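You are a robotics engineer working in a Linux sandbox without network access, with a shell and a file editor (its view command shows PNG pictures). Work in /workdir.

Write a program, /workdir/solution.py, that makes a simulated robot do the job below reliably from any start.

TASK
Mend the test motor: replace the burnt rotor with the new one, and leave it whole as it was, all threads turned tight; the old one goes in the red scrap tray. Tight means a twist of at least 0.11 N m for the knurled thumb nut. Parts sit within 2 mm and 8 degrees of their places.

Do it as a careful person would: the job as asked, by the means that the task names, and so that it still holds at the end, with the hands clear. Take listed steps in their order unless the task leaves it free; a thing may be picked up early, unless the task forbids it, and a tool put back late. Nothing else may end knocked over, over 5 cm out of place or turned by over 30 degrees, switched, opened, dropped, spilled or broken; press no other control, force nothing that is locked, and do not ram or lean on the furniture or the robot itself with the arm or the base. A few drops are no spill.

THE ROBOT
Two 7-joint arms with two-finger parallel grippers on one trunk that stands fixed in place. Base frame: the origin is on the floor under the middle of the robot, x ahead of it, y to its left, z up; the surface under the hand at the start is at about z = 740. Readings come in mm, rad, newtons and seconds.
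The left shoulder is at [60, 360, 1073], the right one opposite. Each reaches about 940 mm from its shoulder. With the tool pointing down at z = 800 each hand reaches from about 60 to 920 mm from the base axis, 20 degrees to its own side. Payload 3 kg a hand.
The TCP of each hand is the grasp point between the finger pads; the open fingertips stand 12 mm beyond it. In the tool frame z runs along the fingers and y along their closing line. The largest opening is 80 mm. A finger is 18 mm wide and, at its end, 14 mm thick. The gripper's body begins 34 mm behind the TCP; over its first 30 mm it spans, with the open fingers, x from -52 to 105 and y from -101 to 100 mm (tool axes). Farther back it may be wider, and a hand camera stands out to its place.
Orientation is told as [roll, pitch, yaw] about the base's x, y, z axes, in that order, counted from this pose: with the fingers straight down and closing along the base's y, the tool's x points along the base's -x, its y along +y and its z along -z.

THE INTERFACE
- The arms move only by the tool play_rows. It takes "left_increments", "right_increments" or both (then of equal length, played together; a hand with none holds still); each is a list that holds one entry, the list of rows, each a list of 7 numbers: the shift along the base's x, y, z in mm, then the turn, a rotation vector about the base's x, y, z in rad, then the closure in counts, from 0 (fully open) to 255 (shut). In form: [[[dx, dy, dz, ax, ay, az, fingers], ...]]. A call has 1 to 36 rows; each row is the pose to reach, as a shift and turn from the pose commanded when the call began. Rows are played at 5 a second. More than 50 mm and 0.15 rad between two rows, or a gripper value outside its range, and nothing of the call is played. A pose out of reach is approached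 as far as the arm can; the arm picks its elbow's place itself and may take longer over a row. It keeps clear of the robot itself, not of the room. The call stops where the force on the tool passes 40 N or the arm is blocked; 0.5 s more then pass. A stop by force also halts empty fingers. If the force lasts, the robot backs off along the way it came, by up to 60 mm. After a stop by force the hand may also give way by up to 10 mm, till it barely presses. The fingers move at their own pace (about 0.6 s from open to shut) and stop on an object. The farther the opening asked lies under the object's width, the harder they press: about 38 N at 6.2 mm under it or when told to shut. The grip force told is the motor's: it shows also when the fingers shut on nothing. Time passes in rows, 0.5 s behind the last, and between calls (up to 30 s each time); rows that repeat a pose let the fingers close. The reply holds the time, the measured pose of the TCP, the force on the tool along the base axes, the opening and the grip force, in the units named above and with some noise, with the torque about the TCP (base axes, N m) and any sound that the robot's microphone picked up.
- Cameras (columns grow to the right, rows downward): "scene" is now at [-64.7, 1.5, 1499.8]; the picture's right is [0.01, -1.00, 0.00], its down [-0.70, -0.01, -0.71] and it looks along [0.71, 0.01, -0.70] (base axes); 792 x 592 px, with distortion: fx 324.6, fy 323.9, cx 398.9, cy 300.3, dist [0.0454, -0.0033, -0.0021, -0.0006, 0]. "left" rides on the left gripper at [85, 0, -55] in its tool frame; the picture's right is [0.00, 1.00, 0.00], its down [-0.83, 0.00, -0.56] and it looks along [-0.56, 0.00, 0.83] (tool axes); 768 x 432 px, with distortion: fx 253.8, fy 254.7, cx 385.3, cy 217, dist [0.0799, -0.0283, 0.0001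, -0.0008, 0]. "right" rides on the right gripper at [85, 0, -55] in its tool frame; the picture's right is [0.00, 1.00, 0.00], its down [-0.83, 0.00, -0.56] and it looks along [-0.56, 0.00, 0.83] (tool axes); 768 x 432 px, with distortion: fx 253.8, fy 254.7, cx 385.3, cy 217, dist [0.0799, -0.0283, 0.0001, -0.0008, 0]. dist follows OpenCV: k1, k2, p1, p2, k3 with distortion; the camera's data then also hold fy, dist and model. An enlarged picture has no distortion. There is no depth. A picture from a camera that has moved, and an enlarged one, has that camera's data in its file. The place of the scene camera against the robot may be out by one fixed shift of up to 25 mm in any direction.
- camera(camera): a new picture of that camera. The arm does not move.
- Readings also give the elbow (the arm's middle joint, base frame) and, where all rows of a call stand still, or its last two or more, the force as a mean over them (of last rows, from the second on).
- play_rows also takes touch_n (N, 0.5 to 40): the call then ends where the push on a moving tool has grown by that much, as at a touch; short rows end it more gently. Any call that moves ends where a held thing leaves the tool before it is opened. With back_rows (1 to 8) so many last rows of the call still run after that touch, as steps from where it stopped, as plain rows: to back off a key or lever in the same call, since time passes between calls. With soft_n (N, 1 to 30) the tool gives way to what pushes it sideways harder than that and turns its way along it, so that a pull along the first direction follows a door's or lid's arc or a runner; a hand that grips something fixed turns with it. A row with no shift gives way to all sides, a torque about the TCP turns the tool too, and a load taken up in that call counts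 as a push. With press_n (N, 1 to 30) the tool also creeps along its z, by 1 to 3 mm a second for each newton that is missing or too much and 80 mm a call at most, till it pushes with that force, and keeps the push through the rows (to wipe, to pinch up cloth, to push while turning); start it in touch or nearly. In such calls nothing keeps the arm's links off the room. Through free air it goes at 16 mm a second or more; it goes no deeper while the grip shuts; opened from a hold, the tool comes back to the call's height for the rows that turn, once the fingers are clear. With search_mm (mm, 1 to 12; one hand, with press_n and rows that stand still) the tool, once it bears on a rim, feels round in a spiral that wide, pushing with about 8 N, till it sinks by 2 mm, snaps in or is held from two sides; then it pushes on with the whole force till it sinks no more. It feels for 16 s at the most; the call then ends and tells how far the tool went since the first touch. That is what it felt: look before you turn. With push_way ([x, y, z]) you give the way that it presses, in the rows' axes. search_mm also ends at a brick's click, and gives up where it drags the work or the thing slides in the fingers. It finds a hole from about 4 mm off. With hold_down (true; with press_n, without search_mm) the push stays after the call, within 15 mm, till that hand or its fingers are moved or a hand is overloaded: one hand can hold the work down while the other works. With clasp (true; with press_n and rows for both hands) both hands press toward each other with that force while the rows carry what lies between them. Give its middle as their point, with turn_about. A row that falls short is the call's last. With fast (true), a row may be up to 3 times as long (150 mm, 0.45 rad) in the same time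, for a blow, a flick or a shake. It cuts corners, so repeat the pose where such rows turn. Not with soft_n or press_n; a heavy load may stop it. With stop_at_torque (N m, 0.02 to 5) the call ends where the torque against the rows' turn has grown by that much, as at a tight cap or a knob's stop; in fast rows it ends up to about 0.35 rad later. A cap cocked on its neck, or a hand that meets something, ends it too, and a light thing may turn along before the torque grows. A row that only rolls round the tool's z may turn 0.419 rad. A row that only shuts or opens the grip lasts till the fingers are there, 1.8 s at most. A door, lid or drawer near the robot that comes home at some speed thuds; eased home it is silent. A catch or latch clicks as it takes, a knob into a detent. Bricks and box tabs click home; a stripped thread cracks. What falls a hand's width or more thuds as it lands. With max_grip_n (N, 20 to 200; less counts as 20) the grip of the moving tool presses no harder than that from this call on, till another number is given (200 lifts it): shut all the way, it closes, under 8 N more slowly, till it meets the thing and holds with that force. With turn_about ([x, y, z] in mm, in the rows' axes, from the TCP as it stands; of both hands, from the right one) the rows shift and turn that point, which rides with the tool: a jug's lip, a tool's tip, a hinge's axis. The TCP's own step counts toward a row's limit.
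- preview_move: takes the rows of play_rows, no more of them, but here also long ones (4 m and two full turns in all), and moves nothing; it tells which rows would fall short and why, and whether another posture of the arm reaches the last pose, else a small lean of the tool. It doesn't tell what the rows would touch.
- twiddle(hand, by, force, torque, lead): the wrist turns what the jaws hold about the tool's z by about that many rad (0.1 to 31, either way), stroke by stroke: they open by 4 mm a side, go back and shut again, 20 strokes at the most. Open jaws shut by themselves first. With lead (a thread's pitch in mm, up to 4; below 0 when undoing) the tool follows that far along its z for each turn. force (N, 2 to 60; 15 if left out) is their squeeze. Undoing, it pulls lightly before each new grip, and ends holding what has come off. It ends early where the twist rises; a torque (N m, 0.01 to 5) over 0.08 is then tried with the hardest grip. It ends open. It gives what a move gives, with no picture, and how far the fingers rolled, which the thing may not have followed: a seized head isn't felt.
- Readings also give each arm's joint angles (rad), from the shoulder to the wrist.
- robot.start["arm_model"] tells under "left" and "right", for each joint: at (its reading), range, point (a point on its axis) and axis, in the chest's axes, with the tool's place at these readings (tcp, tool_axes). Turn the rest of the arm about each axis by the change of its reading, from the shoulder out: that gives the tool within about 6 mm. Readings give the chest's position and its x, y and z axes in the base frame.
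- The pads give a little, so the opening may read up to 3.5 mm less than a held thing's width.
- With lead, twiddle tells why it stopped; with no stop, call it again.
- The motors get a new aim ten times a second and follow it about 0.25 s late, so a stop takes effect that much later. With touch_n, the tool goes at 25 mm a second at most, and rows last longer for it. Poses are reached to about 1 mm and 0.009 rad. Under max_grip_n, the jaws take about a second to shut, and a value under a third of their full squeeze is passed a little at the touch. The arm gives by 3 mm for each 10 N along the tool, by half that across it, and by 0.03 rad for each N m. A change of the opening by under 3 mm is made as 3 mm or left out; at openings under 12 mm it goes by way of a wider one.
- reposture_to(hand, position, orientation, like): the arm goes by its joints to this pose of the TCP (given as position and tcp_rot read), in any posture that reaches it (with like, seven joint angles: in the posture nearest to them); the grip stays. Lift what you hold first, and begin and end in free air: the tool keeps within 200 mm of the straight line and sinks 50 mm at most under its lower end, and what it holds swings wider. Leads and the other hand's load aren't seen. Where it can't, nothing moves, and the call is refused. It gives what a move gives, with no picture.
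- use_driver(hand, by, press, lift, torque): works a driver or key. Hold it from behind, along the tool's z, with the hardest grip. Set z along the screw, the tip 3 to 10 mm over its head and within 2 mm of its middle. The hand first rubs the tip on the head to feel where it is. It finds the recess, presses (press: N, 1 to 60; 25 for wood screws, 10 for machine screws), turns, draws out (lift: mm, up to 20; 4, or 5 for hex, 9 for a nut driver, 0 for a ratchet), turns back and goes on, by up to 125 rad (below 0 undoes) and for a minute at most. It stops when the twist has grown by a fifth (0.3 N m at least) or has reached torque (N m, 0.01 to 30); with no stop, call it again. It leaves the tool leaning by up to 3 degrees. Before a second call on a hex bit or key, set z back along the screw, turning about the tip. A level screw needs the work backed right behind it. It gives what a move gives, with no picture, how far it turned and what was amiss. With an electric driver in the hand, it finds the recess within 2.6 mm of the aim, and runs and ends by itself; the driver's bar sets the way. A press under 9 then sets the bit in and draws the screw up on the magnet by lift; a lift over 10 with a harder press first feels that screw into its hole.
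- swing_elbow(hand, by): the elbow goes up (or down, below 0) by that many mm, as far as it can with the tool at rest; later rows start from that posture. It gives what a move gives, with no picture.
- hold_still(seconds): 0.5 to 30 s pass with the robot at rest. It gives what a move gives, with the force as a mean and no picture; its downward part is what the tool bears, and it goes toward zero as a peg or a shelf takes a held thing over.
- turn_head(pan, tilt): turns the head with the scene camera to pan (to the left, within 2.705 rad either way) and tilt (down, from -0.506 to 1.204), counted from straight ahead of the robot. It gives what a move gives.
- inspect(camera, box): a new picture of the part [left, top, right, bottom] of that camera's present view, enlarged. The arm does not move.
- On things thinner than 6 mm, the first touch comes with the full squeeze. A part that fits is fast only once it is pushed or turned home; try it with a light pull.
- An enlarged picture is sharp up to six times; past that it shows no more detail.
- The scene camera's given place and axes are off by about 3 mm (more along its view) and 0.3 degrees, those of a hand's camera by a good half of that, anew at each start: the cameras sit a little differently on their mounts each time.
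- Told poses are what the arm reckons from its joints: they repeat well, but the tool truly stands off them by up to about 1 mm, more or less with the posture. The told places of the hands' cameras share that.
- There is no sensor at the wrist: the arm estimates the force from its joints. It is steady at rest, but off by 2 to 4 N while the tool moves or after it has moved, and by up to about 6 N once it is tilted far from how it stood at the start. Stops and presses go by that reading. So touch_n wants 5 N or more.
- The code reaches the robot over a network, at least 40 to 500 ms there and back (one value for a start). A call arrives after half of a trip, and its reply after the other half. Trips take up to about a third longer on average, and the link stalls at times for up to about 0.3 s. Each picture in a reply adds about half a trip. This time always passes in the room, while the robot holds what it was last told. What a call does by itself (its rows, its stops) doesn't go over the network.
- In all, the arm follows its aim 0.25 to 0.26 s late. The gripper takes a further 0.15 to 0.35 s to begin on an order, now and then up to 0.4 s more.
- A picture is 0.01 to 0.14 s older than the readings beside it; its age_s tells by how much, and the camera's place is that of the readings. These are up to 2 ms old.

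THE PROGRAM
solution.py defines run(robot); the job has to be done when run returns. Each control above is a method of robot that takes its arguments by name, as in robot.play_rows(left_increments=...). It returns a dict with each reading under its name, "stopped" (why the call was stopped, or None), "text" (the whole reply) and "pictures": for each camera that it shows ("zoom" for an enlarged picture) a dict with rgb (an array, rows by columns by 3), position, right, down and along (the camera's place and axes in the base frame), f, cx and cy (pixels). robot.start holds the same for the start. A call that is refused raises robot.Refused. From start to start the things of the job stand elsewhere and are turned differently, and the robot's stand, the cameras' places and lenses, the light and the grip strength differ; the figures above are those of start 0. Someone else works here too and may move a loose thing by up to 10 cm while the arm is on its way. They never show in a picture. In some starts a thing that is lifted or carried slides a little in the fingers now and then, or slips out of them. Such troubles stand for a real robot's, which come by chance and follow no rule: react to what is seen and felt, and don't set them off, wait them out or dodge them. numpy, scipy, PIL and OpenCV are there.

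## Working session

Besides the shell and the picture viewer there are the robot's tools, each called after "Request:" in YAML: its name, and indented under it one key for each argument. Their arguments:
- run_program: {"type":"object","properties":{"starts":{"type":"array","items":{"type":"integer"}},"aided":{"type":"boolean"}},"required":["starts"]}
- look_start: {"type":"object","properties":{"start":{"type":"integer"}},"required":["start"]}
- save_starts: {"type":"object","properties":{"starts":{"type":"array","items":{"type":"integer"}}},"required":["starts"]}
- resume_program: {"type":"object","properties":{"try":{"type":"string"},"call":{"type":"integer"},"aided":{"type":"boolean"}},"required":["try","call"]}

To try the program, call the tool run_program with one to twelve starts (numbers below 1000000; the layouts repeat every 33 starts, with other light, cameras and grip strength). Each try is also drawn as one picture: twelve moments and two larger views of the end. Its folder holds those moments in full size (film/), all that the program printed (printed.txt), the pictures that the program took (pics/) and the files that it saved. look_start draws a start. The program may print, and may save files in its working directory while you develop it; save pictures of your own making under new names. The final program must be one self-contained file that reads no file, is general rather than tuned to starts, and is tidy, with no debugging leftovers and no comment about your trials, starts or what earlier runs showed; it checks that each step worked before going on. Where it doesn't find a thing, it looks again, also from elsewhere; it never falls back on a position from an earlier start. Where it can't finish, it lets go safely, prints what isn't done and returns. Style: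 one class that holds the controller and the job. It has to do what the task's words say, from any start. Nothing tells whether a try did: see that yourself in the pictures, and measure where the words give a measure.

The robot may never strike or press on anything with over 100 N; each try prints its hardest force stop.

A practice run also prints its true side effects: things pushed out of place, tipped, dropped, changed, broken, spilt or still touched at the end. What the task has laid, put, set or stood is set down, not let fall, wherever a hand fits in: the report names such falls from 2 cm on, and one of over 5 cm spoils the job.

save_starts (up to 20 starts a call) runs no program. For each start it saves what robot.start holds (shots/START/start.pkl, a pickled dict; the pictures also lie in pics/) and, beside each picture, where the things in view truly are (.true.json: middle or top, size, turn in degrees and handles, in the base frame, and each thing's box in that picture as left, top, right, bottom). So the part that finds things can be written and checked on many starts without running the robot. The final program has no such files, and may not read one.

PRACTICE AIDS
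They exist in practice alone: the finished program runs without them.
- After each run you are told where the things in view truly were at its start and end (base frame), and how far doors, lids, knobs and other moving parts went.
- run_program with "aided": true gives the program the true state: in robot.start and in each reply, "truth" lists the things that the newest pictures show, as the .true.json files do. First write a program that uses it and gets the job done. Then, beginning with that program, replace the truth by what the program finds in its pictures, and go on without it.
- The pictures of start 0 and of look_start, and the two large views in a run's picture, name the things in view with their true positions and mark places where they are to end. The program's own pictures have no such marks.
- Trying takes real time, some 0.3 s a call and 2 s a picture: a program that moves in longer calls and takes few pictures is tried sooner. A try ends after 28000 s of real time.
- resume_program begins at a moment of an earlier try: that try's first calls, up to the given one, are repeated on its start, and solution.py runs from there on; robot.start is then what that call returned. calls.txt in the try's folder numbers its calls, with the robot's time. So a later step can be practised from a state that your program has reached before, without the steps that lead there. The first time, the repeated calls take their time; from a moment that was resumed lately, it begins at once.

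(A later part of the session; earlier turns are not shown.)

```bash
cd /workdir/dev; cat src/b_sight.py
```

```text
# ---- Pictures

def optics(picture):
    """The camera's data of a picture, with pixel centres at whole numbers."""
    return SimpleNamespace(place=np.array(picture["position"], float),
                           axes=np.array([picture["right"], picture["down"], picture["along"]], float),
                           focal=np.array([picture["f"], picture.get("fy", picture["f"])]),
                           middle=np.array([picture["cx"], picture["cy"]]) - 0.5,
                           dist=picture.get("dist", (0, 0)), size=np.array(picture["rgb"].shape[1::-1]))


def mounted(view, pose):
    """The same view with its camera at a pose."""
    return SimpleNamespace(**{**vars(view), "place": pose[0], "axes": pose[1].T})


def project(view, points):
    """The pixels of points, and their depths."""
    seen = (points - view.place) @ view.axes.T
    depth = seen[..., 2]
    flat = seen[..., :2] / np.maximum(depth, 1.0)[..., None]
    square = np.minimum((flat ** 2).sum(-1, keepdims=True), 2.5)
    return flat * (1 + view.dist[0] * square + view.dist[1] * square ** 2) * view.focal + view.middle, depth


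def rays(view, pixels):
    """The ways from the camera through pixels, per unit of depth."""
    bent = (pixels - view.middle) / view.focal
    flat = bent
    for _ in range(4):
        square = np.minimum((flat ** 2).sum(-1, keepdims=True), 2.5)
        flat = bent / (1 + view.dist[0] * square + view.dist[1] * square ** 2)
    return flat @ view.axes[:2] + view.axes[2]


def cast(origin, ways, scene):
    """For each ray the depth, the colour and the number of the first (shape, p, R) of the scene that it meets."""
    depth, colour, which = np.full(len(ways), np.inf), np.full(len(ways), ANY), np.full(len(ways), -1)
    for number, (shape, p, R) in enumerate(scene):
        near = np.flatnonzero(np.linalg.norm(np.cross(unit(ways), p - origin), axis=1) < shape.radius)
        normals = shape.normals @ R.T
        slope = ways[near] @ normals.T + 1e-12
        reach = (shape.offsets - normals @ (origin - p)) / slope
        enter = np.maximum.reduceat(np.where(slope < 0, reach, -np.inf), shape.first, 1)
        leave = np.minimum.reduceat(np.where(slope > 0, reach, np.inf), shape.first, 1)
        enter[(enter > leave) | (enter < 0)] = np.inf
        nearer = enter.min(1) < depth[near]
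        near, enter = near[nearer], enter[nearer]
        depth[near], colour[near], which[near] = enter.min(1), shape.colours[enter.argmin(1)], number
    return depth, colour, which


def outline(view, shape, p, R, spacing):
    """Points about so far apart on the shape's edges that face the camera, and the edges' ways."""
    facing = (shape.normals @ (R.T @ (view.place - p)) > shape.offsets)[shape.sides]
    a, b = (shape.ends[(facing[:, 0] != facing[:, 1]) | facing[:, 0] & shape.sharp] @ R.T + p).swapaxes(0, 1)
    ends = np.cumsum(np.linalg.norm(b - a, axis=1))
    along = np.arange(spacing / 2, ends[-1], spacing)
    edge = np.searchsorted(ends, along)
    way = unit(b - a)[edge]
    return b[edge] - way * (ends[edge] - along)[:, None], way


def ramp(value, none, full):
    return np.clip((value - none) / (full - none), 0, 1)


def tones(rgb):
    """Warmth, greenness and brightness; a colour cast shifts each by a constant."""
    red, green, blue = np.log(rgb + 6.0).transpose(2, 0, 1)
    return np.dstack([red - blue, green - (red + blue) / 2, (red + green + blue) / 3])


def mat_tones(view):
    """The tones of the bench mat, from a view in which it fills most of the bench ahead."""
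    ways = rays(view, np.stack(np.meshgrid(*(np.arange(0, n, 4) for n in view.size)), -1))
    on_top = view.place + ways * (TABLE - view.place[2]) / ways[..., 2:]
    return np.median(tones(view.rgb)[::4, ::4][(np.abs(on_top[..., :2] - (850, 0)) < (200, 500)).all(-1)], 0)


def colour_shares(rgb, mat):
    """How well each pixel goes with each colour, from 0 to 1, given the tones of the bench mat."""
    warmth, green, bright = (tones(rgb) - mat).transpose(2, 0, 1)
    thing, strong = ramp(warmth, 0.18, 0.36), ramp(warmth, 0.7, 1.0)
    hue = green / np.maximum(warmth - 0.5, 0.3)
    red, grey = ramp(hue, -0.2, -0.4), thing * (1 - strong)
    return np.dstack([1 - thing, strong * red, strong * (1 - red) * ramp(hue, 0.24, 0.17),
                      strong * ramp(hue, 0.12, 0.2), grey * ramp(bright, -0.5, -0.1), grey * ramp(bright, 0.3, -0.1),
                      grey, thing, np.ones_like(grey)]).astype(np.float32)


def inside(view, pixels, depth, margin=0):
    return (depth > 20) & (pixels >= margin).all(-1) & (pixels <= view.size - 1 - margin).all(-1)


def nearest(view, pixels):
    """The row and the column of each point in the picture."""
    column, row = np.moveaxis(np.clip(pixels + 0.5, 0, view.size - 1).astype(int), -1, 0)
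    return row, column


def backdrop(view, scene, stride=3):
    """The depth at each pixel if only the scene were there, and how well the picture goes with that."""
    grid = np.stack(np.meshgrid(*(np.arange(n)[1::stride] for n in view.size)), -1)
    depth, colour, which = cast(view.place, rays(view, grid.reshape(-1, 2)), scene + view.own)
    depth[(which < 0) | (which >= len(scene))] = 0
    rows, columns = (np.minimum(np.arange(n) // stride, m - 1) for n, m in zip(view.size[::-1], grid.shape))
    depth, colour = (a.reshape(grid.shape[:2])[rows][:, columns] for a in (depth, colour))
    return depth, np.take_along_axis(view.shares, colour[..., None], 2)[..., 0]


def skin(shape, R, rng, count):
    """Points on what shows of a shape's lowest 120 mm from above and in front, and their colours."""
    points, colours = [], []
    corners = shape.ends.reshape(-1, 3) @ R.T
    for eye in (level(np.arange(6) * np.pi / 3) * 0.8 + UP) * 2000:
        ways = unit(rng.uniform(corners.min(0), corners.max(0), (3 * count, 3)) - eye)
        depth, colour, which = cast(eye, ways, [(shape, np.zeros(3), R)])
        points.append(eye + ways[which == 0] * depth[which == 0, None])
        colours.append(colour[which == 0])
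    points, colours = np.concatenate(points), np.concatenate(colours)
    order = rng.permutation(np.flatnonzero((points[:, 2] < 120) & (points[:, 0] > -100)))[:count]
    return points[order], colours[order]


def search(views, scene, shape, key, rests, allowed, free):
    """Likely poses of a shape, best first. Trials start from the rests (a height and axes, turned about the
    vertical) at pixels of the key colour that the scene doesn't account for; free ones may then rise and tip."""
    rng = np.random.default_rng(0)
    behind = [backdrop(view, scene) for view in views]
    spread = np.array([1, 1, free, free, free, 1]) * np.repeat([shape.radius / 2, 1], 3)

    def evidence(p, R, points, colours):
        world = p[:, None] + points @ R.swapaxes(1, 2)
        weight, total = np.where(colours == key, 2.0, 1.0), 0.0
        for view, (far, explained) in zip(views, behind):
            pixels, depth = project(view, world)
            at = nearest(view, pixels)
            gain = 1.7 * view.shares[(*at, colours)] - 0.7 - explained[at]
            total = total + (gain * (inside(view, pixels, depth) & (depth < far[at] + 5))) @ weight
        return np.where(allowed(p, R), total / weight.sum() / len(views), -9.0)

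    found = []
    for height, rest in rests:
        points, colours = skin(shape, rest, rng, 500 if shape.radius > 200 else 150)
        p, R = np.zeros((0, 3)), np.zeros((0, 3, 3))
        for view, (far, explained) in zip(views, behind):
            seeds = np.argwhere((view.shares[..., key] - explained > 0.5) & (far > 0))[:, ::-1]
            if len(seeds) and key in colours:
                count = 6000 // len(views)
                ways, yaws = rays(view, rng.choice(seeds, count)), turn(rng.uniform(-np.pi, np.pi, (count, 1)) * UP)
                spots = (yaws @ rng.choice(points[colours == key], count)[..., None])[..., 0]
                places = view.place + ways * ((height + spots[:, 2] - view.place[2]) / ways[:, 2])[:, None] - spots
                keep = allowed(places, yaws)
                p, R = np.concatenate([p, places[keep]]), np.concatenate([R, yaws[keep]])
        marks = evidence(p, R, points, colours)
        for _ in range(3):
            if not len(p) or marks.max() < -0.5:
                break
            at, axes = p[marks.argmax()], R[marks.argmax()]
            marks[(np.linalg.norm(p - at, axis=1) < shape.radius) & (R[:, :, 0] @ axes[:, 0] > 0.7)] = -9
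            for size in 0.25 * 0.8 ** np.arange(12):
                steps = np.vstack([np.zeros(6), size * spread * rng.normal(size=(80, 6))])
                near_p, near_R = at + steps[:, :3], turn(steps[:, 3:]) @ axes
                gains = evidence(near_p, near_R, points, colours)
                at, axes = near_p[gains.argmax()], near_R[gains.argmax()]
            found.append((gains.max(), (at, axes @ rest)))
    return [pose for mark, pose in sorted(found, key=lambda entry: -entry[0])[:5] if mark > 0]


def edges(view, scene, shape, p, R, reach):
    """Looks for the shape's edges within reach of their places. For each point it returns how a change of pose
    moves it, how far off the edge is, how clear that edge is, and whether two colours should meet there."""
    scale = max(np.linalg.norm(p - view.place), 50) / view.focal[0]
    points, ways = outline(view, shape, p, R, max(3 * scale, shape.radius / 80))
    pixels, depth = project(view, points)
    scene = scene + view.own + [(shape, p, R)]
    keep = np.flatnonzero(inside(view, pixels, depth, 4))
    keep = keep[cast(view.place, (points[keep] - view.place) / depth[keep, None], scene)[0] > depth[keep] - 0.3]
    if not len(keep):
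        return np.zeros((0, 6)), *np.zeros((3, 0))
    points, ways, pixels = points[keep], ways[keep], pixels[keep]
    across = unit((project(view, points + 0.1 * ways)[0] - pixels + 1e-9) @ [[0, 1], [-1, 0]])
    slope = np.stack([((project(view, points + 0.1 * axis)[0] - pixels) * across).sum(1) * 10 for axis in EYE], 1)
    pitch = 1 / np.linalg.norm(slope, axis=1)
    colours = [cast(view.place, rays(view, pixels + side * across), scene)[1] for side in (-1.5, 1.5)]
    steps = np.arange(-int(reach / scale) - 5, int(reach / scale) + 6)
    lines = pixels[:, None] + steps[:, None] * across[:, None]
    rgb = cv2.remap(view.rgb, lines.astype(np.float32), None, cv2.INTER_LINEAR, borderMode=cv2.BORDER_REPLICATE)
    first, second = (view.shares[(*nearest(view, lines), colour[:, None])] for colour in colours)
    contrast = np.linalg.norm(rgb[:, 2:] - rgb[:, :-2], axis=-1)[:, 1:-1] / np.sqrt(rgb.sum(-1) + 30)[:, 2:-2]
    index = np.arange(len(points))
    agrees = first[:, :-4] * second[:, 4:]
    best = (np.sqrt(contrast) * (agrees + 0.15) * np.exp(-(steps[2:-2] / steps[-1]) ** 2))[:, 1:-1].argmax(1) + 1
    for _ in range(2):
        best = np.clip(best + contrast[index[:, None], best[:, None] + [-1, 0, 1]].argmax(1) - 1, 1, len(steps) - 6)
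    before, peak, after = contrast[index[:, None], best[:, None] + [-1, 0, 1]].T
    off = steps[best + 2] + np.clip((after - before) / np.maximum(4 * peak - 2 * before - 2 * after, 1e-6), -1, 1)
    clear = ramp(peak, 0.15, 0.8) * (peak >= np.maximum(before, after)) * (0.8 * agrees[index, best] + 0.2)
    return (np.c_[slope, np.cross(points - p, slope)] * pitch[:, None], off * pitch, clear,
            (colours[0] != colours[1]).astype(float))


def fit(views, scene, shape, pose, spread, reach=4.0, axes=EYE):
    """Fits a shape to the edges in the views; spread is the doubt in the pose's shift and turn, by these axes.
    Returns the pose and the share of its outline that was found."""
    p, R = pose
    axes = np.kron(np.eye(2), axes)
    trust = axes / np.square(spread) @ axes.T
    pixel = min(np.linalg.norm(p - view.place) / view.focal[0] for view in views)
    for reach in reach * np.array([1, 0.6, 0.3, 0.15]):
        effect, off, clear, border = map(np.concatenate, zip(*(edges(view, scene, shape, p, R, reach) for view in views)))
        weight = clear * (0.4 + 0.6 * border) * 30 / max(len(off), 150) / max(pixel, 0.2) ** 2
        step, strayed = np.zeros(6), np.r_[p - pose[0], rotvec(R @ pose[1].T)]
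        for width in max(reach, 2 * pixel) * np.array([1, 0.7, 0.5, 0.4]):
            rows = effect.T * weight / (1 + ((off - effect @ step) / width) ** 2) ** 2
            step = np.linalg.solve(rows @ effect + trust, rows @ off - trust @ strayed)
        p, R = p + step[:3], turn(step[3:]) @ R
    found = clear * (np.abs(off - effect @ step) < 0.5 + 1.5 * pixel)
    return (p, R), found @ border / max(border.sum(), 15)


def pad_shape(opening):
    """The sides of the pads and their backing that face the hand's camera."""
    return solid([piece for side in (-1, 1) for colour, inner, outer in ((DARK, 0, 9.4), (PALE, 9.4, 14.2))
                  for low, high in [sorted((side * (opening / 2 + inner), side * (opening / 2 + outer)))]
                  for piece in block(colour, (8.9, low, -6), (9, high, 8.9))])


def finger_shape(opening):
    return solid(paired(block(DARK, (-9, opening / 2, -6), (9, opening / 2 + 14.5, 10))
                        + block(PALE, (-11, opening / 2, -60), (11, 75, -6))))
```

```bash
cd /workdir/dev; cat src/c_motion.py
```

```text
class MotorRepair:
    def __init__(self, robot):
        self.robot = robot
        self.state = robot.start
        self.arms = {hand: self.arm_model(hand) for hand in HANDS}
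        self.cameras = {hand: self.camera_model(hand) for hand in HANDS}
        self.aim = {hand: self.pose(hand) for hand in HANDS}
        self.free_moves = {hand: 1 for hand in HANDS}
        self.opening = {hand: 50.0 for hand in HANDS}
        self.held = {hand: None for hand in HANDS}
        self.working = HANDS[0]
        self.things = {"table": (UP * TABLE, EYE)}
        self.missing = {name: (AHEAD, EYE) for name in ("leaflet", "tray", "whole", "holder", "new rotor")}
        self.laid = set()
        self.failed = []

    # ---- The arms' model

    def arm_model(self, hand):
        told = self.robot.start["arm_model"][hand]
        chest, axes = np.array(self.state["chest position"]), np.array(self.state["chest axes"])
        arm = {"at": np.array(told["at"]), "range": np.array(told["range"]),
               "point": told["point"] @ axes + chest, "axis": unit(told["axis"] @ axes),
               "tcp": told["tcp"] @ axes + chest, "tool": (told["tool_axes"] @ axes).T}
        arm["middle"] = arm["range"][6].mean()
        R, t = self.chain(arm, np.zeros(7))
        balls = R[5] @ arm["point"][5] + t[5] + LINKS[:, 1:4] * [1, -SIDE[hand], 1]
        arm["balls"] = np.einsum("kji,kj->ki", R[LINKS[:, 0]], balls - t[LINKS[:, 0]])
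        return arm

    @staticmethod
    def chain(arm, q):
        """How each link has turned and shifted from the model's posture at the joint angles q."""
        steps = turn((arm["axis"] * (q - arm["at"])[..., None]).reshape(-1, 3)).reshape(*q.shape, 3, 3)
        R, t = [EYE], [np.zeros(3)]
        for i in range(7):
            R.append(R[-1] @ steps[..., i, :, :])
            t.append(t[-1] + (R[-2] - R[-1]) @ arm["point"][i])
        return np.stack(R[1:], -3), np.stack(t[1:], -2)

    def balls(self, hand, q):
        R, t = self.chain(self.arms[hand], q)
        link = LINKS[:, 0]
        return np.einsum("...kij,kj->...ki", R[..., link, :, :], self.arms[hand]["balls"]) + t[..., link, :]

    def miss(self, hand, q, p, R):
        """The way from the tool to the pose (in m and rad) and what each joint does to the tool."""
        arm = self.arms[hand]
        turns, shifts = self.chain(arm, q)
        last = turns[..., 6, :, :]
        tcp = last @ arm["tcp"] + shifts[..., 6, :]
        axes = np.einsum("...kij,kj->...ki", turns, arm["axis"])
        points = np.einsum("...kij,kj->...ki", turns, arm["point"]) + shifts
        error = np.concatenate([(p - tcp) / 1000, rotvec(R @ (last @ arm["tool"]).swapaxes(-1, -2))], -1)
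        return error, np.concatenate([np.cross(axes, tcp[..., None, :] - points) / 1000, axes], -1)

    @staticmethod
    def joint_step(error, effect):
        step = (effect @ np.linalg.solve(effect.swapaxes(-1, -2) @ effect + 1e-5 * np.eye(6), error[..., None]))[..., 0]
        return step * 0.3 / np.maximum(np.abs(step).max(-1, keepdims=True), 0.3)

    def joint_room(self, hand, q):
        """How far the posture is from a joint's end, a stretched elbow and a straight wrist."""
        low, high = self.arms[hand]["range"].T
        return np.minimum(np.minimum(q - low, high - q).min(-1), np.minimum(q[..., 3] - 0.55, q[..., 5] - 0.25))

    def postures(self, hand, p, R):
        """Joint angles with the elbow up for many poses, and their joint room (below 0: out of reach)."""
        arm = self.arms[hand]
        q = np.tile([0, 0.6, 0, 1.5, 0, 1.0, 0], (len(p), 1))
        out = p - arm["point"][0]
        q[:, 0] = np.arctan2(out[:, 1], out[:, 0]) * arm["axis"][0, 2]
        error, effect = self.miss(hand, q, p, R)
        q[:, 6] = (error[:, 3:] * effect[:, 6, 3:]).sum(1)
        for _ in range(25):
            error, effect = self.miss(hand, q, p, R)
            effect[:, 2] = 0
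            q += self.joint_step(error, effect)
            q[:, 3] = np.maximum(q[:, 3], 0.55)
        q[:, 6] = arm["middle"] + wrap(q[:, 6] - arm["middle"])
        return q, np.where(np.abs(error).max(1) < 5e-4, self.joint_room(hand, q), -1.0)

    def trace(self, hand, q, poses):
        """The joint angles that the robot will take along the poses, or None where it can't follow."""
        path = []
        for p, R in poses:
            for _ in range(3):
                error, effect = self.miss(hand, q, p, R)
                q = q + self.joint_step(error, effect)
            if np.abs(error).max() > 2e-3 or self.joint_room(hand, q) < -0.02:
                return None
            path.append(q)

    # ---- Clearance

    def scene(self, *skip):
        return [(SHAPES[name], *pose) for name, pose in self.things.items() if name not in skip]

    def obstacles(self, *skip):
        return np.concatenate([placed(shape.boxes, p, R) for shape, p, R in self.scene(*skip)])

    def arm_boxes(self, hand):
        balls = list(zip(self.balls(hand, self.joints(hand)), LINKS[:, 4]))[2::2]
        return np.concatenate([placed(hand_boxes(80), *self.pose(hand)),
                               boxes(*[(middle - radius, middle + radius) for middle, radius in balls])])

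    def arm_gap(self, hand, q, around):
        """The arm's least gap in each posture; it counts a third, as the arm's shape is less sure."""
        return (point_gap(self.balls(hand, q), around).min(-1) - LINKS[:, 4]).min(-1) / 3

    @staticmethod
    def tool_gap(shape, p, R, around, bonus=0.0):
        """The least gap of boxes that ride with the tool at each pose; one to what lies wholly beneath gets the bonus."""
        near = around[point_gap(p, around).min(0) < 200]
        if not len(near):
            return np.full(len(p), 99.0)
        shape = placed(shape, p, R)
        beneath = heights(near)[1] < heights(shape)[0][..., None] - 1
        return (box_gap(shape, near) + bonus * beneath).min((1, 2))

    def rate(self, hand, poses, opening, *skip, least=0.0):
        """A mark for each of the tool's poses, about the clearance in mm, and the wrist's angle there."""
        p, R = poses
        marks, wrists, around = np.full(len(p), -99.0), np.zeros(len(p)), self.obstacles(*skip)
        for i in range(0, len(p), 200):
            gaps = self.tool_gap(hand_boxes(opening), p[i:i + 200], R[i:i + 200], around, 10.0)
            ok = np.flatnonzero(gaps > least)
            if len(ok):
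                q, room = self.postures(hand, p[i + ok], R[i + ok])
                reach = np.minimum(self.arm_gap(hand, q, around), 50 * room)
                marks[i + ok], wrists[i + ok] = np.where(reach > 1, np.minimum(gaps[ok], reach), -99), q[:, 6]
        return marks, wrists

    def rate_with_ways(self, hand, poses, opening, *skip, least=0.0):
        """Like rate, but for the ways to each pose as well, along the tool and from above."""
        marks, wrists = self.rate(hand, poses, opening, *skip, least=least)
        ok = np.flatnonzero(marks > least)
        tools = poses[0][ok], poses[1][ok]
        ways = [np.concatenate(parts) for parts in zip(backed(tools, 25), backed(tools, 50), raised(tools, 40))]
        marks[ok] = np.minimum(marks[ok], self.rate(hand, ways, opening, *skip, least=least)[0].reshape(3, -1).min(0))
        return marks, wrists

    # ---- Moving

    def call(self, control, **arguments):
        self.state = getattr(self.robot, control)(**arguments)
        return self.state["stopped"]

    def pose(self, hand):
        return (np.array(self.state[hand + "_position"], float),
                Rotation.from_euler("xyz", self.state[hand + "_tcp_rot"]).as_matrix() @ DOWN)

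    def joints(self, hand):
        return np.array(self.state[hand + "_joint angles"], float)

    def width(self, hand):
        return self.state[hand + "_gripper_width"]

    def row(self, hand, shift=(0, 0, 0), spin=(0, 0, 0)):
        return [*map(float, shift), *map(float, spin), float(np.clip((80 - self.opening[hand]) * 255 / 80, 0, 255))]

    def reset_aim(self, hand):
        self.aim[hand], self.free_moves[hand] = self.pose(hand), 1

    def rows(self, hand, rows, **options):
        """Plays rows and keeps track of the pose commanded, which the measured one scatters round."""
        p, R = self.aim[hand]
        p, R = p + rows[-1][:3], turn(rows[-1][3:6]) @ R
        stopped = self.call("play_rows", **{hand + "_increments": [rows]}, **options)
        at, axes = self.pose(hand)
        if stopped or "press_n" in options or np.linalg.norm(at - p) > 2:
            self.reset_aim(hand)
        else:
            share = max(1 / self.free_moves[hand], 0.2)
            self.aim[hand] = p + share * (at - p), turn(share * rotvec(axes @ R.T)) @ R
            self.free_moves[hand] += 1
        load = self.held[hand]
        if load and (self.width(hand) < load.width / 2 or "left the tool" in (stopped or "")):
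            self.held[hand] = None
            self.lose(load.name, compose((at, axes), inverse(load.pose)), "has slipped from the fingers")
        return stopped

    def play(self, hand, poses, **options):
        """Goes through the poses. A stop is a fault, unless a touch was reckoned with."""
        for i in range(0, len(poses), 21):
            at, axes = self.aim[hand]
            stopped = self.rows(hand, [self.row(hand, p - at, rotvec(R @ axes.T)) for p, R in poses[i:i + 21]], **options)
            if stopped and "touch_n" in options:
                return
            if stopped:
                self.missing.update({name: self.things[name] for name in BIG_THINGS if name in self.things})
                raise RuntimeError("the %s arm was stopped: %s" % (hand, stopped))

    def move(self, hand, pose, step=40.0, **options):
        self.play(hand, line(self.aim[hand], pose, step=step), **options)

    def feel(self, hand, pose, step=3.0):
        """Goes slowly to a pose, but no farther than a touch; returns the distance left."""
        self.move(hand, pose, step, touch_n=10)
        return apart(self.pose(hand), pose)[0]

    def jaws(self, hand, opening):
        self.opening[hand] = opening
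        self.rows(hand, [self.row(hand)])

    def route(self, hand, goal):
        """The lowest way to the pose that is clear of everything, or None."""
        start, q, load = self.aim[hand], self.joints(hand), self.held[hand]
        shape, step = hand_boxes(max(self.opening[hand], self.width(hand))), 25.0 if load else 40.0
        if load:
            shape = np.concatenate([shape, placed(SHAPES[load.name].boxes, *inverse(load.pose))])
        around = np.concatenate([self.obstacles(), self.arm_boxes(HANDS[hand == "left"])])
        best, best_gap = None, 0.0
        lowest = max(start[0][2], goal[0][2])
        above = [TABLE + height for height in (70, 110, 145, 190, 240, 330, 400) if TABLE + height > lowest + 10]
        for height in [None, lowest] + above:
            for laps in (0, 1, -1):
                if height is None:
                    poses = line(start, goal, laps, step)
                else:
                    up, over = ((np.append(p[:2], height), R) for p, R in (start, goal))
                    poses = line(start, up, 0, step) + line(up, over, laps, step) + line(over, goal, 0, step)
                path = self.trace(hand, q, poses)
                if path is None:
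                    continue
                gaps = np.minimum(self.arm_gap(hand, np.vstack([q, path]), around),
                                  self.tool_gap(shape, *stacked([start] + poses), around))
                gap = gaps.min() - min(gaps[0], gaps[-1], 15.0) + 15.0 if gaps[1:].min() >= min(gaps[0] - 0.5, 0) else -1.0
                if gap >= 14:
                    return poses
                if gap > best_gap:
                    best, best_gap = poses, gap
                break
        return best

    def travel(self, hand, *goals):
        """Goes through free air to the first of the poses that it finds a way to, and returns its number."""
        for _ in range(2):
            if abs(self.joints(hand)[2]) > 0.35:
                self.call("swing_elbow", hand=hand, by=300)
            for number, goal in enumerate(goals[:6]):
                poses = self.route(hand, goal)
                if poses:
                    self.play(hand, poses)
                    return number
            self.play(hand, self.route(hand, REST_POSE[hand]) or line(self.aim[hand], raised(self.aim[hand], 40)))
        raise RuntimeError("the %s arm finds no clear way" % hand)

    def take_turn(self, hand):
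        """Gets the other arm out of the way."""
        other, self.working = HANDS[hand == "left"], hand
        if apart(self.aim[other], REST_POSE[other])[0] > 20:
            self.travel(other, REST_POSE[other])
```

```bash
cd /workdir/dev; cat src/d_look.py
```

```text
    # ---- Looking

    def camera_model(self, hand):
        lens = optics(self.state["pictures"][hand])
        mount = compose(inverse(self.pose(hand)), (lens.place, lens.axes.T))
        return SimpleNamespace(lens=lens, told=mount, mount=mount, mat=None)

    def picture(self, hand, point=None, size=0.0):
        """A view from the hand's camera: all that it sees, or a field of that size round a point."""
        camera, load = self.cameras[hand], self.held[hand]
        if point is None:
            picture = self.robot.camera(camera=hand)["pictures"][hand]
        else:
            lens = mounted(camera.lens, compose(self.pose(hand), camera.mount))
            pixel, depth = project(lens, point)
            half = np.clip(lens.focal[1] * size / 2 / max(depth, 50), 36, lens.size[1] / 2)
            pixel = np.clip(pixel, half, lens.size - half)
            box = [*map(float, pixel - half), *map(float, pixel + half)]
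            picture = self.robot.inspect(camera=hand, box=box)["pictures"]["zoom"]
        view = optics(picture)
        view.tool = compose((view.place, view.axes.T), inverse(camera.told))
        view = mounted(view, compose(view.tool, camera.mount))
        view.own = [(finger_shape(self.width(hand)), *view.tool)]
        if load:
            view.own.append((SHAPES[load.name], *compose(view.tool, inverse(load.pose))))
        view.rgb = cv2.GaussianBlur(picture["rgb"].astype(np.float32), (0, 0), 0.8)
        if camera.mat is None:
            camera.mat = mat_tones(view)
        view.shares = colour_shares(view.rgb, camera.mat)
        return view

    def survey(self):
        """A view of the bench from each hand. The first time, each camera's true mount is found from the pads."""
        for hand in sorted(HANDS, key=lambda hand: SIDE[hand] * self.aim[hand][0][1]):
            self.travel(hand, SURVEY_POSE[hand])
        views = []
        for hand, camera in self.cameras.items():
            first, view = camera.mat is None, self.picture(hand)
            if first:
                close = self.picture(hand, view.tool[0], 60)
                close.own = []
                tool, quality = fit([close], [], pad_shape(self.width(hand)), close.tool, [2] * 3 + [0.003] * 3, 5)
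                if quality > 0.15:
                    camera.mount = compose(inverse(tool), (close.place, close.axes.T))
            views.append(mounted(view, compose(view.tool, camera.mount)))
        return views

    def lookout(self, point, height, views=()):
        """Takes a hand to where it sees the point from so high, and from a side that the views don't show."""
        poses = [backed((point, slanted(azimuth, tilt)), height / np.cos(tilt))
                 for tilt in (0, -0.35, 0.35, -0.7) for azimuth in np.arange(12) * np.pi / 6]
        eyes = compose(stacked(poses), self.cameras[self.working].mount)[0]
        fresh = np.min([np.full(len(eyes), 150)] + [np.linalg.norm(eyes - view.place, axis=1) for view in views], 0)
        worth = fresh / 30 + 8 * (cast(point + UP * 5, eyes - point, self.scene())[0] > 1) + 8 * unit(eyes - point)[:, 2]
        choices = []
        for hand in HANDS:
            marks, wrists = self.rate(hand, stacked(poses), 50)
            gains = np.minimum(marks, 12) + worth + 2 * (hand == self.working) - np.abs(wrists - self.joints(hand)[6]) / 3
            choices += [(gains[number], hand, number) for number in np.flatnonzero(marks > 4)]
        if not choices:
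            return None
        hand = max(choices)[1]
        self.take_turn(hand)
        self.travel(hand, *[poses[number] for _, which, number in sorted(choices, reverse=True) if which == hand])
        return hand

    def settled(self, name, pose):
        """The pose nearest to the given one in which a part lies flat on what is under it."""
        p, R = squared(name, pose)
        rest = max((rest for rest, _ in RESTS[kind(name)]), key=lambda rest: rest[2] @ R[2])
        R = turn(swing(R @ rest[2], UP)) @ R
        depth = cast(p + UP * 6, -UP[None], self.scene(name))[0][0]
        return raised((p, R), 6 - min(depth, p[2] + 6 - TABLE) + foot(SHAPES[name], R))

    def spot(self, name, views, near=AHEAD, within=600):
        """Poses near a place at which a thing may lie, each with how well it fits the views; the best first."""
        shape, scene, around = SHAPES[name], self.scene(name), self.obstacles(name)

        def allowed(p, R):
            if name == "leaflet":
                return (np.abs(p[:, 0] - 600) < 150) & (np.abs(p[:, 1]) < 400) & (R[:, 0, 0] > 0.8)
            on_motor = name in SEATS and np.linalg.norm((p - self.things["motor"][0])[:, :2], axis=1) < 70
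            return ((np.abs(p[:, :2] - (780, 0)) < (300, 540)).all(1) & ((p[:, 2] < TABLE + 55) | on_motor)
                    & (np.linalg.norm((p - near)[:, :2], axis=1) < within))

        def sunk(pose):
            pieces = placed(shape.boxes, *pose)
            return (point_gap(pieces[:, 0], around).min(1) < pieces[:, 1].min(1) - 5).any()

        if name not in SEATS:
            found = [fit(views, scene, shape, pose, (10, 10, 0.5, 0.003, 0.003, 0.2), np.clip(shape.radius / 8, 4, 20))
                     for pose in search(views, scene, shape, KEYS[name], [(TABLE, EYE)], allowed, 0)]
            return sorted(found, key=lambda result: -result[1])
        rests = [(TABLE + top + foot(shape, R), R) for R, _ in RESTS[kind(name)] for top in (0, 12, 70, 102)]
        poses = search(views, scene, shape, KEYS[name], rests, allowed, 0.5)
        if kind(name) != "bridge":
            poses += [(p, R @ DOWN) for p, R in poses]
        found = []
        for pose in poses:
            loose, quality = fit(views, scene, shape, pose, (10, 10, 5, 0.15, 0.15, 0.2), 6)
            flat, flat_quality = fit(views, scene, shape, self.settled(name, loose), (10, 10, 0.5, 0.02, 0.02, 0.2), 4)
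            pose, quality = (flat, flat_quality) if flat_quality > quality - 0.05 else (loose, quality - 0.05)
            found.append((pose, quality / (1 + sunk(pose))))
        if allowed(self.seat(name)[0][None], None)[0]:
            found.append(fit(views, scene, shape, raised(self.seat(name), 3), (2, 2, 5, 0.1, 0.1, 0.05), 6))
        return sorted(found, key=lambda result: -result[1])

    def find(self, name, views):
        """Looks for a missing thing in the views, then in new ones from ever farther round its last place.
        What seems to be a part is looked at from close by before it is believed."""
        last, radius, checked = self.missing[name][0], SHAPES[name].radius, []
        for shift in [(0, 0)] * 4 + [(0, 220), (0, -220), (130, 0), (-90, 130), (-90, -130), (0, 400), (0, -400)]:
            found = self.spot(name, views[-3:]) if len(views) > 1 else []
            if found and name in SEATS:
                place = max(found, key=lambda result: result[1] - np.linalg.norm(result[0][0] - last) / 2000
                            - sum(0.3 for old in checked if np.linalg.norm(result[0][0] - old) < radius))[0][0]
                checked.append(place)
                hand = self.lookout(place, 100, views[-2:])
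                close = [self.picture(hand, place, 2 * radius + 50)] if hand else []
                found = self.spot(name, close + views[-2:], place, radius + 20)
            if found and found[0][1] > 0.4:
                return found[0][0]
            point = np.clip(last + (*shift, 0), (620, -420, TABLE), (900, 420, TABLE))
            hand = self.lookout(point, 200 if name in SEATS else 340, views)
            if hand:
                views.append(self.picture(hand))
        raise RuntimeError("the %s is nowhere to be seen" % name)

    def find_missing(self):
        views = [] if set(self.missing) <= set(SEATS) else self.survey()
        for name in list(self.missing):
            p, R = self.find(name, views)
            before = self.missing.pop(name)[1]
            if name in ("bridge", "whole") and np.trace(before.T @ R @ FLIP) > np.trace(before.T @ R):
                R = R @ FLIP
            if name == "whole":
                self.things.update(base=(p, R), motor=(p, R))
                self.working = "left" if p[1] > 0 else "right"
                self.things.update({part: self.seat(part) for part in SEATS if part != "new rotor"})
            else:
                self.things[name] = squared(name, (p, R)) if name in SEATS else (p, R)

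    def lose(self, name, pose, why="is not where it was"):
        self.things.pop(name, None)
        self.missing[name] = pose
        raise RuntimeError("the %s %s" % (name, why))

    def seat(self, name):
        return compose(self.things["motor"], (np.array(SEATS[name], float), EYE))

    def height(self, name):
        """How high a part stands over its seat; infinite unless it is on the motor and in line with the seat."""
        if name not in self.things:
            return np.inf
        p, R = compose(inverse(self.seat(name)), self.things[name])
        return p[2] if np.hypot(*p[:2]) < 5 and R[2, 2] > 0.98 else np.inf

    def see_motor(self, view, *skip):
        """Fits the motor, which is a little loose on its base, and moves the parts on it along."""
        old = self.things["motor"]
        parts = {name: compose(inverse(old), self.things[name]) for name in SEATS if self.height(name) < np.inf}
        sure = [name for name in parts if name not in skip]
        shape = solid(PIECES["motor"] + [piece for name in sure for piece in moved(PIECES[name], *parts[name])])
        guess = np.append(old[0][:2], TABLE), turn(swing(old[1][:, 2], UP)) @ old[1]
        pose, quality = fit([view], self.scene("motor", *sure), shape, guess, (2, 2, 1, 0.001, 0.001, 0.03))
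        if quality > 0.25:
            self.things.update({name: compose(pose, at) for name, at in parts.items()}, motor=pose)

    def look(self, hand, name):
        """Sees where a part stands now, and returns how far that is from where it was thought to be."""
        before, shape = self.things[name], SHAPES[name]
        if self.height(name) < np.inf:
            view = self.picture(hand, raised(self.things["motor"], 90)[0], 115)
            self.see_motor(view, name)
            spread = (0.3, 0.3, 3, 0.01, 0.01, 0.01)
        else:
            view = self.picture(hand, before[0], 2 * shape.radius + 30)
            spread = (5, 5, 1, 0.04, 0.04, 0.2)
        pose, quality = fit([view], self.scene(name), shape, self.things[name], spread, 6)
        if quality < 0.35:
            self.lose(name, before)
        self.things[name] = squared(name, pose)
        return np.linalg.norm(pose[0] - before[0]) + apart(pose, before)[1] * shape.radius

    def see_load(self, hand, view):
        """Sees how the held part sits in the fingers; returns whether it could be made out."""
        load = self.held[hand]
        shape, *guess = view.own.pop()
        pose, quality = fit([view], self.scene(), shape, guess, (1, 0.3, 2, 0.01, 0.08, 0.01), 6, view.tool[1])
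        if quality > 0.3:
            load.pose = compose(inverse(pose), view.tool)
        view.own.append((shape, *compose(view.tool, inverse(load.pose))))
        return quality > 0.3

    def look_at_load(self, hand):
        load = self.held[hand]
        middle = compose(self.aim[hand], inverse(load.pose))[0]
        return self.see_load(hand, self.picture(hand, middle, 2 * SHAPES[load.name].radius + 30))
```

```bash
cd /workdir/dev; cat src/e_handle.py
```

```text
    # ---- Planning

    def holds(self, hand, name, poses, in_part, opening, wrist, least=0.0):
        """The ways for the tool to stand at a pose in a part's frame with the part at one of the poses, best first;
        the wrist comes from the given angle. Where the top under the part is in the way, the tool stays higher."""
        same, taking = SAME[kind(name)], poses[0] is self.things.get(name)
        numbers = np.repeat(np.arange(len(poses)), len(same))
        p, R = stacked(poses)
        floor = (p[:, 2] + (R[:, 2] @ SHAPES[name].ends.reshape(-1, 3).T).min(1))[numbers]
        parts = p[numbers], (R[:, None] @ same).reshape(-1, 3, 3)
        p, R = compose(parts, in_part)
        tops = np.where(HEADROOM < 2, floor[:, None], TABLE)
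        rise = np.maximum((tops + HEADROOM - heights(placed(hand_boxes(opening), p, R))[0]).max(1), 0)
        way = UP - R[:, :, 1] * R[:, 2:, 1] * taking
        shifts = way * (rise / np.maximum(way[:, 2], 0.1))[:, None]
        fit_for = np.flatnonzero((R[:, 2, 2] < -0.54) & (rise < (7 if taking else 12)))
        found = []
        for batch in (fit_for[i:i + 100] for i in range(0, len(fit_for), 100)):
            marks, wrists = self.rate_with_ways(hand, ((p + shifts)[batch], R[batch]), opening, name, least=least)
            for i, mark, angle in zip(batch, np.minimum(marks, 12), wrists):
                tool = p[i] + shifts[i], R[i]
                mark -= sum(5 for old in self.failed if np.linalg.norm(old[0] - tool[0]) + 40 * np.abs(old[1] - R[i]).max() < 12)
                if mark > least:
                    cost = rise[i] / 3 + 3 * numbers[i] / len(poses) + abs(angle - wrist) * (0.3 if taking else 0.8)
                    found.append(SimpleNamespace(tool=tool, shift=shifts[i], part=(parts[0][i], parts[1][i]),
                                                 number=numbers[i], mark=mark, cost=cost, wrist=angle))
            if any(hold.mark > 9 for hold in found):
                break
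        return sorted(found, key=lambda hold: hold.cost - hold.mark)

    def picks(self, hand, name, grip, least=-3.0):
        """The holds for taking a part up. An upright nut is taken with the wrist ready to screw it on."""
        pose, wrist = self.things[name], self.joints(hand)[6]
        if grip is GRIPS["nut"][0]:
            wrist = self.wound_wrist(hand, 1)
        holds = self.holds(hand, name, [pose], grip.pose, grip.opening, wrist, least)
        if not np.allclose(grip.pose[1], grip.shut[1]):
            around = self.obstacles(name, "table")
            holds = [hold for hold in holds if box_gap(
                placed(SHAPES[name].boxes, *compose(hold.tool, inverse(grip.shut))), around).min() > least - 4]
        return holds

    def plan(self, name, goals, grips, least):
        """The hand and the grip that serve best to take a part to one of the goals, or None."""
        best, best_worth = None, -np.inf
        for grip in sorted(grips, key=lambda grip: grip.cost):
            for hand in sorted(HANDS, key=lambda hand: hand != self.working):
                cost = grip.cost + 2 * (hand != self.working)
                if 9 - cost < best_worth:
                    continue
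                for pick in self.picks(hand, name, grip, max(least, best_worth + cost))[:1]:
                    for put in self.holds(hand, name, goals, grip.shut, grip.width + 12, pick.wrist)[:1]:
                        worth = min(pick.mark, put.mark) - cost - pick.cost - put.cost / 2
                        if worth > best_worth:
                            best, best_worth = (hand, grip), worth
        return best

    def spots(self, name, hands, rest, in_part, start):
        """Poses of a part on free places of the mat, near its start and the motor, where a hand has room for it."""
        shape = SHAPES[name]
        grid = np.array([(x, y, TABLE) for x in range(600, 930, 30) for y in range(-480, 481, 30)])
        grid = grid[point_gap(grid, self.obstacles("table", name)).min(1) > shape.radius + 30]
        cost = np.linalg.norm(grid - start, axis=1) + np.linalg.norm(grid - self.things["motor"][0], axis=1) / 2
        if name != "new rotor" and "new rotor" in self.things:
            cost += 2 * np.maximum(180 - np.linalg.norm(grid - self.things["new rotor"][0], axis=1), 0)
        grid, found = grid[cost.argsort()] + UP * foot(shape, rest), []
        yaws = turn(np.outer(np.arange(12) * np.pi / 6, UP)) @ rest
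        for i in range(0, len(grid), 8):
            poses = [(p, R) for p in grid[i:i + 8] for R in yaws]
            tools = raised(compose(stacked(poses), in_part), 8)
            marks = np.max([self.rate_with_ways(hand, tools, 50, name, least=4)[0] for hand in hands], 0)
            found += [(mark, pose) for mark, pose in zip(marks, poses) if mark > 4]
            if sum(mark > 9 for mark, _ in found) >= 24:
                break
        enough = min(max((mark for mark, _ in found), default=0) - 2, 9)
        return [pose for mark, pose in found if mark > enough][:36]

    # ---- Picking up and setting down

    def pick(self, hand, name, grip):
        """Picks a part up; returns False if it turned out to lie otherwise than planned for."""
        self.take_turn(hand)
        self.opening[hand] = grip.opening
        self.travel(hand, *[backed(hold.tool, 50) for hold in self.picks(hand, name, grip)])
        if self.look(hand, name) > 6:
            return False
        turns = [(np.linalg.norm(rotvec(hold.tool[1] @ self.aim[hand][1].T)), hold) for hold in self.picks(hand, name, grip)]
        hold = max((entry for entry in turns if entry[0] < 0.3), key=lambda entry: entry[1].mark - 10 * entry[0], default=[None])[-1]
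        if not hold:
            return False
        self.move(hand, backed(hold.tool, 30))
        if self.feel(hand, hold.tool, 5.0) > 3 or not self.shut(hand, grip):
            self.failed.append(hold.tool)
            self.release(hand, grip.opening)
            self.lose(name, self.things[name], "could not be gripped")
        lift = LIFTS[kind(name)][0] if self.height(name) < 25 else 30
        self.take_on(hand, name, grip, hold.tool[1].T @ (self.aim[hand][0] - hold.tool[0] + hold.shift) * [1, 0, 1])
        self.move(hand, raised(self.aim[hand], lift), 10.0)
        return True

    def shut(self, hand, grip):
        self.jaws(hand, 0)
        return abs(self.width(hand) - grip.width) < 4.5

    def take_on(self, hand, name, grip, offset=np.zeros(3)):
        self.things.pop(name, None)
        self.laid.discard(name)
        self.held[hand] = SimpleNamespace(name=name, pose=compose(grip.shut, (offset, EYE)), width=grip.width)

    def release(self, hand, opening):
        self.held[hand] = None
        self.jaws(hand, opening)
        self.move(hand, backed(self.aim[hand], 50), 15.0)

    def next_move(self, name, goals, grips):
        """The hand and grip for taking a part to a goal, or else those for laying it handier, with the poses for that."""
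        stages = []
        for least in (2.0, -3.0):
            direct = self.plan(name, goals, grips, least)
            if direct:
                return *direct, None
            if not stages:
                able = [hand for hand in HANDS if any(self.holds(hand, name, goals, g.shut, g.opening, 0) for g in grips)]
                stages = [self.spots(name, able if rest is RESTS[kind(name)][0][0] and able else HANDS, rest, onward.pose,
                                     self.things[name][0]) for rest, onward in RESTS[kind(name)]]
            for spots in filter(None, stages):
                staged = self.plan(name, leaned(name, spots), GRIPS[kind(name)], least)
                if staged:
                    return *staged, spots
        raise RuntimeError("the %s lies where no hand can take it" % name)

    def take(self, name, goals, grips):
        """Picks a part up with one of the grips that suits a goal, and returns the hand."""
        for _ in range(8):
            hand, grip, spots = self.next_move(name, goals, grips)
            if self.pick(hand, name, grip):
                if not spots:
                    return hand
                self.set_down(hand, spots)
        raise RuntimeError("the %s can't be taken in hand" % name)

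    def puts(self, hand, goals):
        load = self.held[hand]
        return self.holds(hand, load.name, goals, load.pose, load.width + 12, self.joints(hand)[6]) if goals else []

    def bring(self, hand, goals, height):
        """Carries the held part to so high over the best of the goals, and returns the hold for that."""
        self.take_turn(hand)
        holds = self.puts(hand, goals)
        return holds[self.travel(hand, *[raised(hold.tool, height) for hold in holds])]

    def set_down(self, hand, rests):
        """Sets the held part down by feel, so that it comes to lie in one of the poses, and looks at it."""
        load = self.held[hand]
        hold = self.bring(hand, leaned(load.name, rests), 30)
        self.look_at_load(hand)
        tool = raised(compose(hold.part, load.pose), hold.shift[2])
        self.move(hand, raised(tool, 12), 15.0)
        self.feel(hand, raised(tool, -1))
        self.things[load.name] = squared(load.name, rests[hold.number % len(rests)])
        self.laid.add(load.name)
        self.release(hand, load.width + 12)
        self.look(hand, load.name)

    def put_aside(self, hand):
        """Sets the held part down on a free place, as upright as the grip allows."""
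        load = self.held[hand]
        for rest, onward in RESTS[kind(load.name)]:
            spots = self.spots(load.name, [hand], rest, onward.pose, self.aim[hand][0])
            if self.puts(hand, leaned(load.name, spots)):
                return self.set_down(hand, spots)
        raise RuntimeError("there is no place to set the %s down" % load.name)

    # ---- Fitting parts

    def take_to_fit(self, name):
        return self.take(name, [self.seat(name)], [grip for grip in GRIPS[kind(name)] if grip.cost < 1])

    def line_up(self, hand, tool):
        """Looks at the held part and the motor on the way down; returns the tool's pose with the part seated."""
        load = self.held[hand]
        for lift in LIFTS[kind(load.name)]:
            self.move(hand, raised(tool, lift), 12.0)
            middle = compose(self.aim[hand], inverse(load.pose))[0]
            top = np.append(self.seat(load.name)[0][:2], TABLE + 85)
            view = self.picture(hand, (middle + top) / 2, abs(middle - top)[2] + 2 * SHAPES[load.name].radius + 20)
            if not self.see_load(hand, view):
                raise RuntimeError("the %s has shifted in the fingers" % load.name)
            self.see_motor(view)
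            p, R = self.seat(load.name)
            axes = tool[1] @ load.pose[1].T
            if kind(load.name) == "nut":
                askew = np.hypot(*load.pose[0][:2]) > 2.5 or abs(axes[2, 2]) < 0.992
                tool = compose((p, axes), load.pose)
            else:
                tool = compose((p, R if load.name == "bridge" else turn(swing(axes[:, 2], UP)) @ axes), load.pose)
                askew = self.rate(hand, stacked([tool]), load.width + 8)[0][0] < 0
            if askew:
                raise RuntimeError("the %s sits askew in the fingers" % load.name)
        self.move(hand, raised(tool, lift), 12.0)
        return tool

    def press(self, hand, tool, force):
        """Presses the held part down; if it stays well over the pose, feels round for the way in."""
        self.rows(hand, [self.row(hand)] * 10, press_n=force, push_way=[0, 0, -1])
        if self.pose(hand)[0][2] > tool[0][2] + 3:
            self.rows(hand, [self.row(hand)] * 3, press_n=force, push_way=[0, 0, -1], search_mm=3)

    def install(self, name):
        """Puts the rotor or the bridge in its seat."""
        if self.height(name) > 1.5:
            hand = self.take_to_fit(name)
            load = self.held[hand]
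            tool = self.line_up(hand, self.bring(hand, [self.seat(name)], LIFTS[kind(name)][0]).tool)
            if self.feel(hand, raised(tool, 3)) > 3 or name == "bridge":
                self.press(hand, raised(tool, 1), 8)
            self.things[name] = self.seat(name)
            self.release(hand, load.width + 12)
            self.look(hand, name)
        if self.height(name) > 1.5:
            raise RuntimeError("the %s has not gone home" % name)

    def clear_away(self, name):
        """Gets a part off the motor and its base, and out of the tray."""
        if np.linalg.norm((self.things[name][0] - self.things["base"][0])[:2]) < 70 or self.in_tray(name):
            rest, onward = RESTS[kind(name)][0]
            spots = self.spots(name, HANDS, rest, onward.pose, self.things[name][0])
            self.put_aside(self.take(name, leaned(name, spots), GRIPS[kind(name)]))

    def in_tray(self, name):
        return (np.abs(compose(inverse(self.things["tray"]), self.things[name])[0]) < (60, 75, 35)).all()

    def tray_poses(self, name):
        return [compose(self.things["tray"], (level(yaw) * 6 + UP * (3 + foot(SHAPES[name], LYING)), turn(UP * yaw) @ LYING))
                for yaw in np.arange(12) * np.pi / 6]

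    def scrap(self, name):
        """Lays a part in the tray; one that has only fallen in is laid anew, if it can be gripped."""
        goals, grips = leaned(name, self.tray_poses(name)), GRIPS[kind(name)]
        if self.in_tray(name) and (name in self.laid or not self.plan(name, goals, grips, 2.0)):
            return
        hand = self.take(name, goals, grips)
        self.bring(hand, goals, 70)
        old = self.things["tray"]
        pose, quality = fit([self.picture(hand)], self.scene("tray"), SHAPES["tray"], old, (5, 5, 0.5, 0.003, 0.003, 0.1), 8)
        if quality < 0.25:
            self.lose("tray", old)
        self.things["tray"] = pose
        self.set_down(hand, self.tray_poses(name))
        if not self.in_tray(name):
            raise RuntimeError("the %s is not in the tray" % name)

    # ---- The nuts

    def wound_wrist(self, hand, way):
        """The wrist's angle at the start of a stroke; way 1 tightens and -1 undoes."""
        arm = self.arms[hand]
        return arm["middle"] - way * STROKE / 2 * np.sign(arm["axis"][6] @ arm["tool"][:, 2])

    def wound(self, hand, name, way):
        """The tool's pose on a seated nut at the start of a stroke."""
        p = compose(self.seat(name), GRIPS["nut"][0].pose)[0]
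        q = self.postures(hand, p[None], DOWN[None])[0][0]
        return p, upright((self.wound_wrist(hand, way) - q[6]) * self.miss(hand, q, p, DOWN)[1][6, 5])

    def straddle(self, name, way):
        """Sets a hand's open fingers round a nut that is on its stud, and returns the hand."""
        choice = self.plan(name, [self.things[name]], GRIPS["nut"][:1], -3.0)
        if not choice:
            raise RuntimeError("no hand reaches the %s" % name)
        hand = choice[0]
        self.take_turn(hand)
        self.opening[hand] = 27
        self.travel(hand, raised(self.wound(hand, name, way), 45))
        self.look(hand, name)
        tool = raised(self.wound(hand, name, way), np.clip(self.height(name), 0, THREAD))
        self.move(hand, raised(tool, 15))
        if self.feel(hand, tool) > 3:
            self.release(hand, 27)
            self.lose(name, self.things[name], "could not be gripped")
        return hand

    def stroke(self, hand, way, pivot=np.zeros(3), **options):
        """Turns a nut as far as the wrist goes, about a point so far from the TCP, lets go and turns back."""
        spins = np.outer(np.linspace(0, STROKE, 14), way * self.aim[hand][1][:, 2])
        self.opening[hand] = 0
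        shifts = pivot - turn(spins) @ pivot + spins * LEAD / STROKE
        stopped = self.rows(hand, [self.row(hand, shift, spin) for shift, spin in zip(shifts, spins)], **options)
        gripped = abs(self.width(hand) - GRIPS["nut"][0].width) < 4.5
        self.opening[hand] = 27
        if stopped or not gripped or self.rows(hand, [self.row(hand, spin=-spin) for spin in spins]):
            self.release(hand, 27)
            raise RuntimeError("a nut could not be turned")

    def twiddle(self, hand, way, **options):
        """Lets the wrist turn a nut on till there is a reason to stop, and returns that."""
        for _ in range(3):
            stopped = self.call("twiddle", hand=hand, by=way * 18, lead=way * PITCH, force=30, **options)
            self.reset_aim(hand)
            if stopped:
                return stopped
        return ""

    def unscrew(self, name):
        if self.height(name) == np.inf:
            return self.clear_away(name)
        hand = self.straddle(name, -1)
        for _ in range(int((THREAD + 0.4 - max(self.height(name), 0.5)) / LEAD)):
            self.stroke(hand, -1)
        if "come off" not in self.twiddle(hand, -1):
            self.release(hand, 27)
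            raise RuntimeError("the %s has not come off" % name)
        self.opening[hand] = 0
        self.take_on(hand, name, GRIPS["nut"][0])
        self.move(hand, raised(self.aim[hand], 15), 10.0)
        self.put_aside(hand)

    def screw_on(self, name):
        if self.height(name) > THREAD + 2:
            hand = self.take_to_fit(name)
            load, tool = self.held[hand], self.wound(hand, name, 1)
            self.travel(hand, raised(tool, LIFTS["nut"][0]))
            tool = self.line_up(hand, tool)
            self.press(hand, raised(tool, THREAD), 5)
            self.held[hand], self.things[name] = None, raised(self.seat(name), THREAD - LEAD)
            self.stroke(hand, 1, tool[1] @ inverse(load.pose)[0] * [1, 1, 0], press_n=5)
            self.release(hand, 27)
        hand = self.straddle(name, 1)
        for _ in range(int((min(self.height(name), THREAD - LEAD) - 0.7) / LEAD)):
            self.stroke(hand, 1)
        tight = "torque" in self.twiddle(hand, 1, torque=0.2)
        self.things[name] = self.seat(name)
        self.release(hand, 27)
        self.look(hand, name)
        if not tight or self.height(name) > 1.5:
            raise RuntimeError("the %s is not tight on the bridge" % name)

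    # ---- The job

    def tidy_up(self):
        """Gets ready for a step: everything is found and the hands are empty."""
        for hand in HANDS:
            if not self.held[hand] and self.opening[hand] < 20:
                self.jaws(hand, max(self.width(hand) + 12, 30))
        self.find_missing()
        for hand in HANDS:
            if self.held[hand]:
                self.put_aside(hand)

    def attempt(self, action, *arguments):
        try:
            action(*arguments)
            return True
        except (RuntimeError, self.robot.Refused) as fault:
            print("Trouble:", fault)
            return False

    def withdraw(self, hand):
        if self.held[hand]:
            self.attempt(self.put_aside, hand)
        self.travel(hand, REST_POSE[hand])

    def mend(self):
        steps = [("take off", self.unscrew, nut) for nut in NUTS]
        steps += [("take off", self.clear_away, "bridge"), ("scrap", self.scrap, "burnt rotor"),
                  ("put in", self.install, "new rotor"), ("put on", self.install, "bridge")]
        steps += [("tighten", self.screw_on, nut) for nut in NUTS]
        for hand in HANDS:
            self.attempt(self.move, hand, raised(self.aim[hand], max(SURVEY_POSE[hand][0][2] - self.aim[hand][0][2], 0)))
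        faults = 0
        while steps and faults < 10:
            if self.attempt(self.tidy_up) and self.attempt(*steps[0][1:]):
                steps, faults = steps[1:], 0
            else:
                faults += 1
        for hand in sorted(HANDS, key=lambda hand: hand != self.working):
            self.attempt(self.withdraw, hand)
        if steps:
            print("Not done:", ", ".join("%s the %s" % (deed, name) for deed, _, name in steps))
        else:
            print("The motor is mended.")


def run(robot):
    MotorRepair(robot).mend()
```

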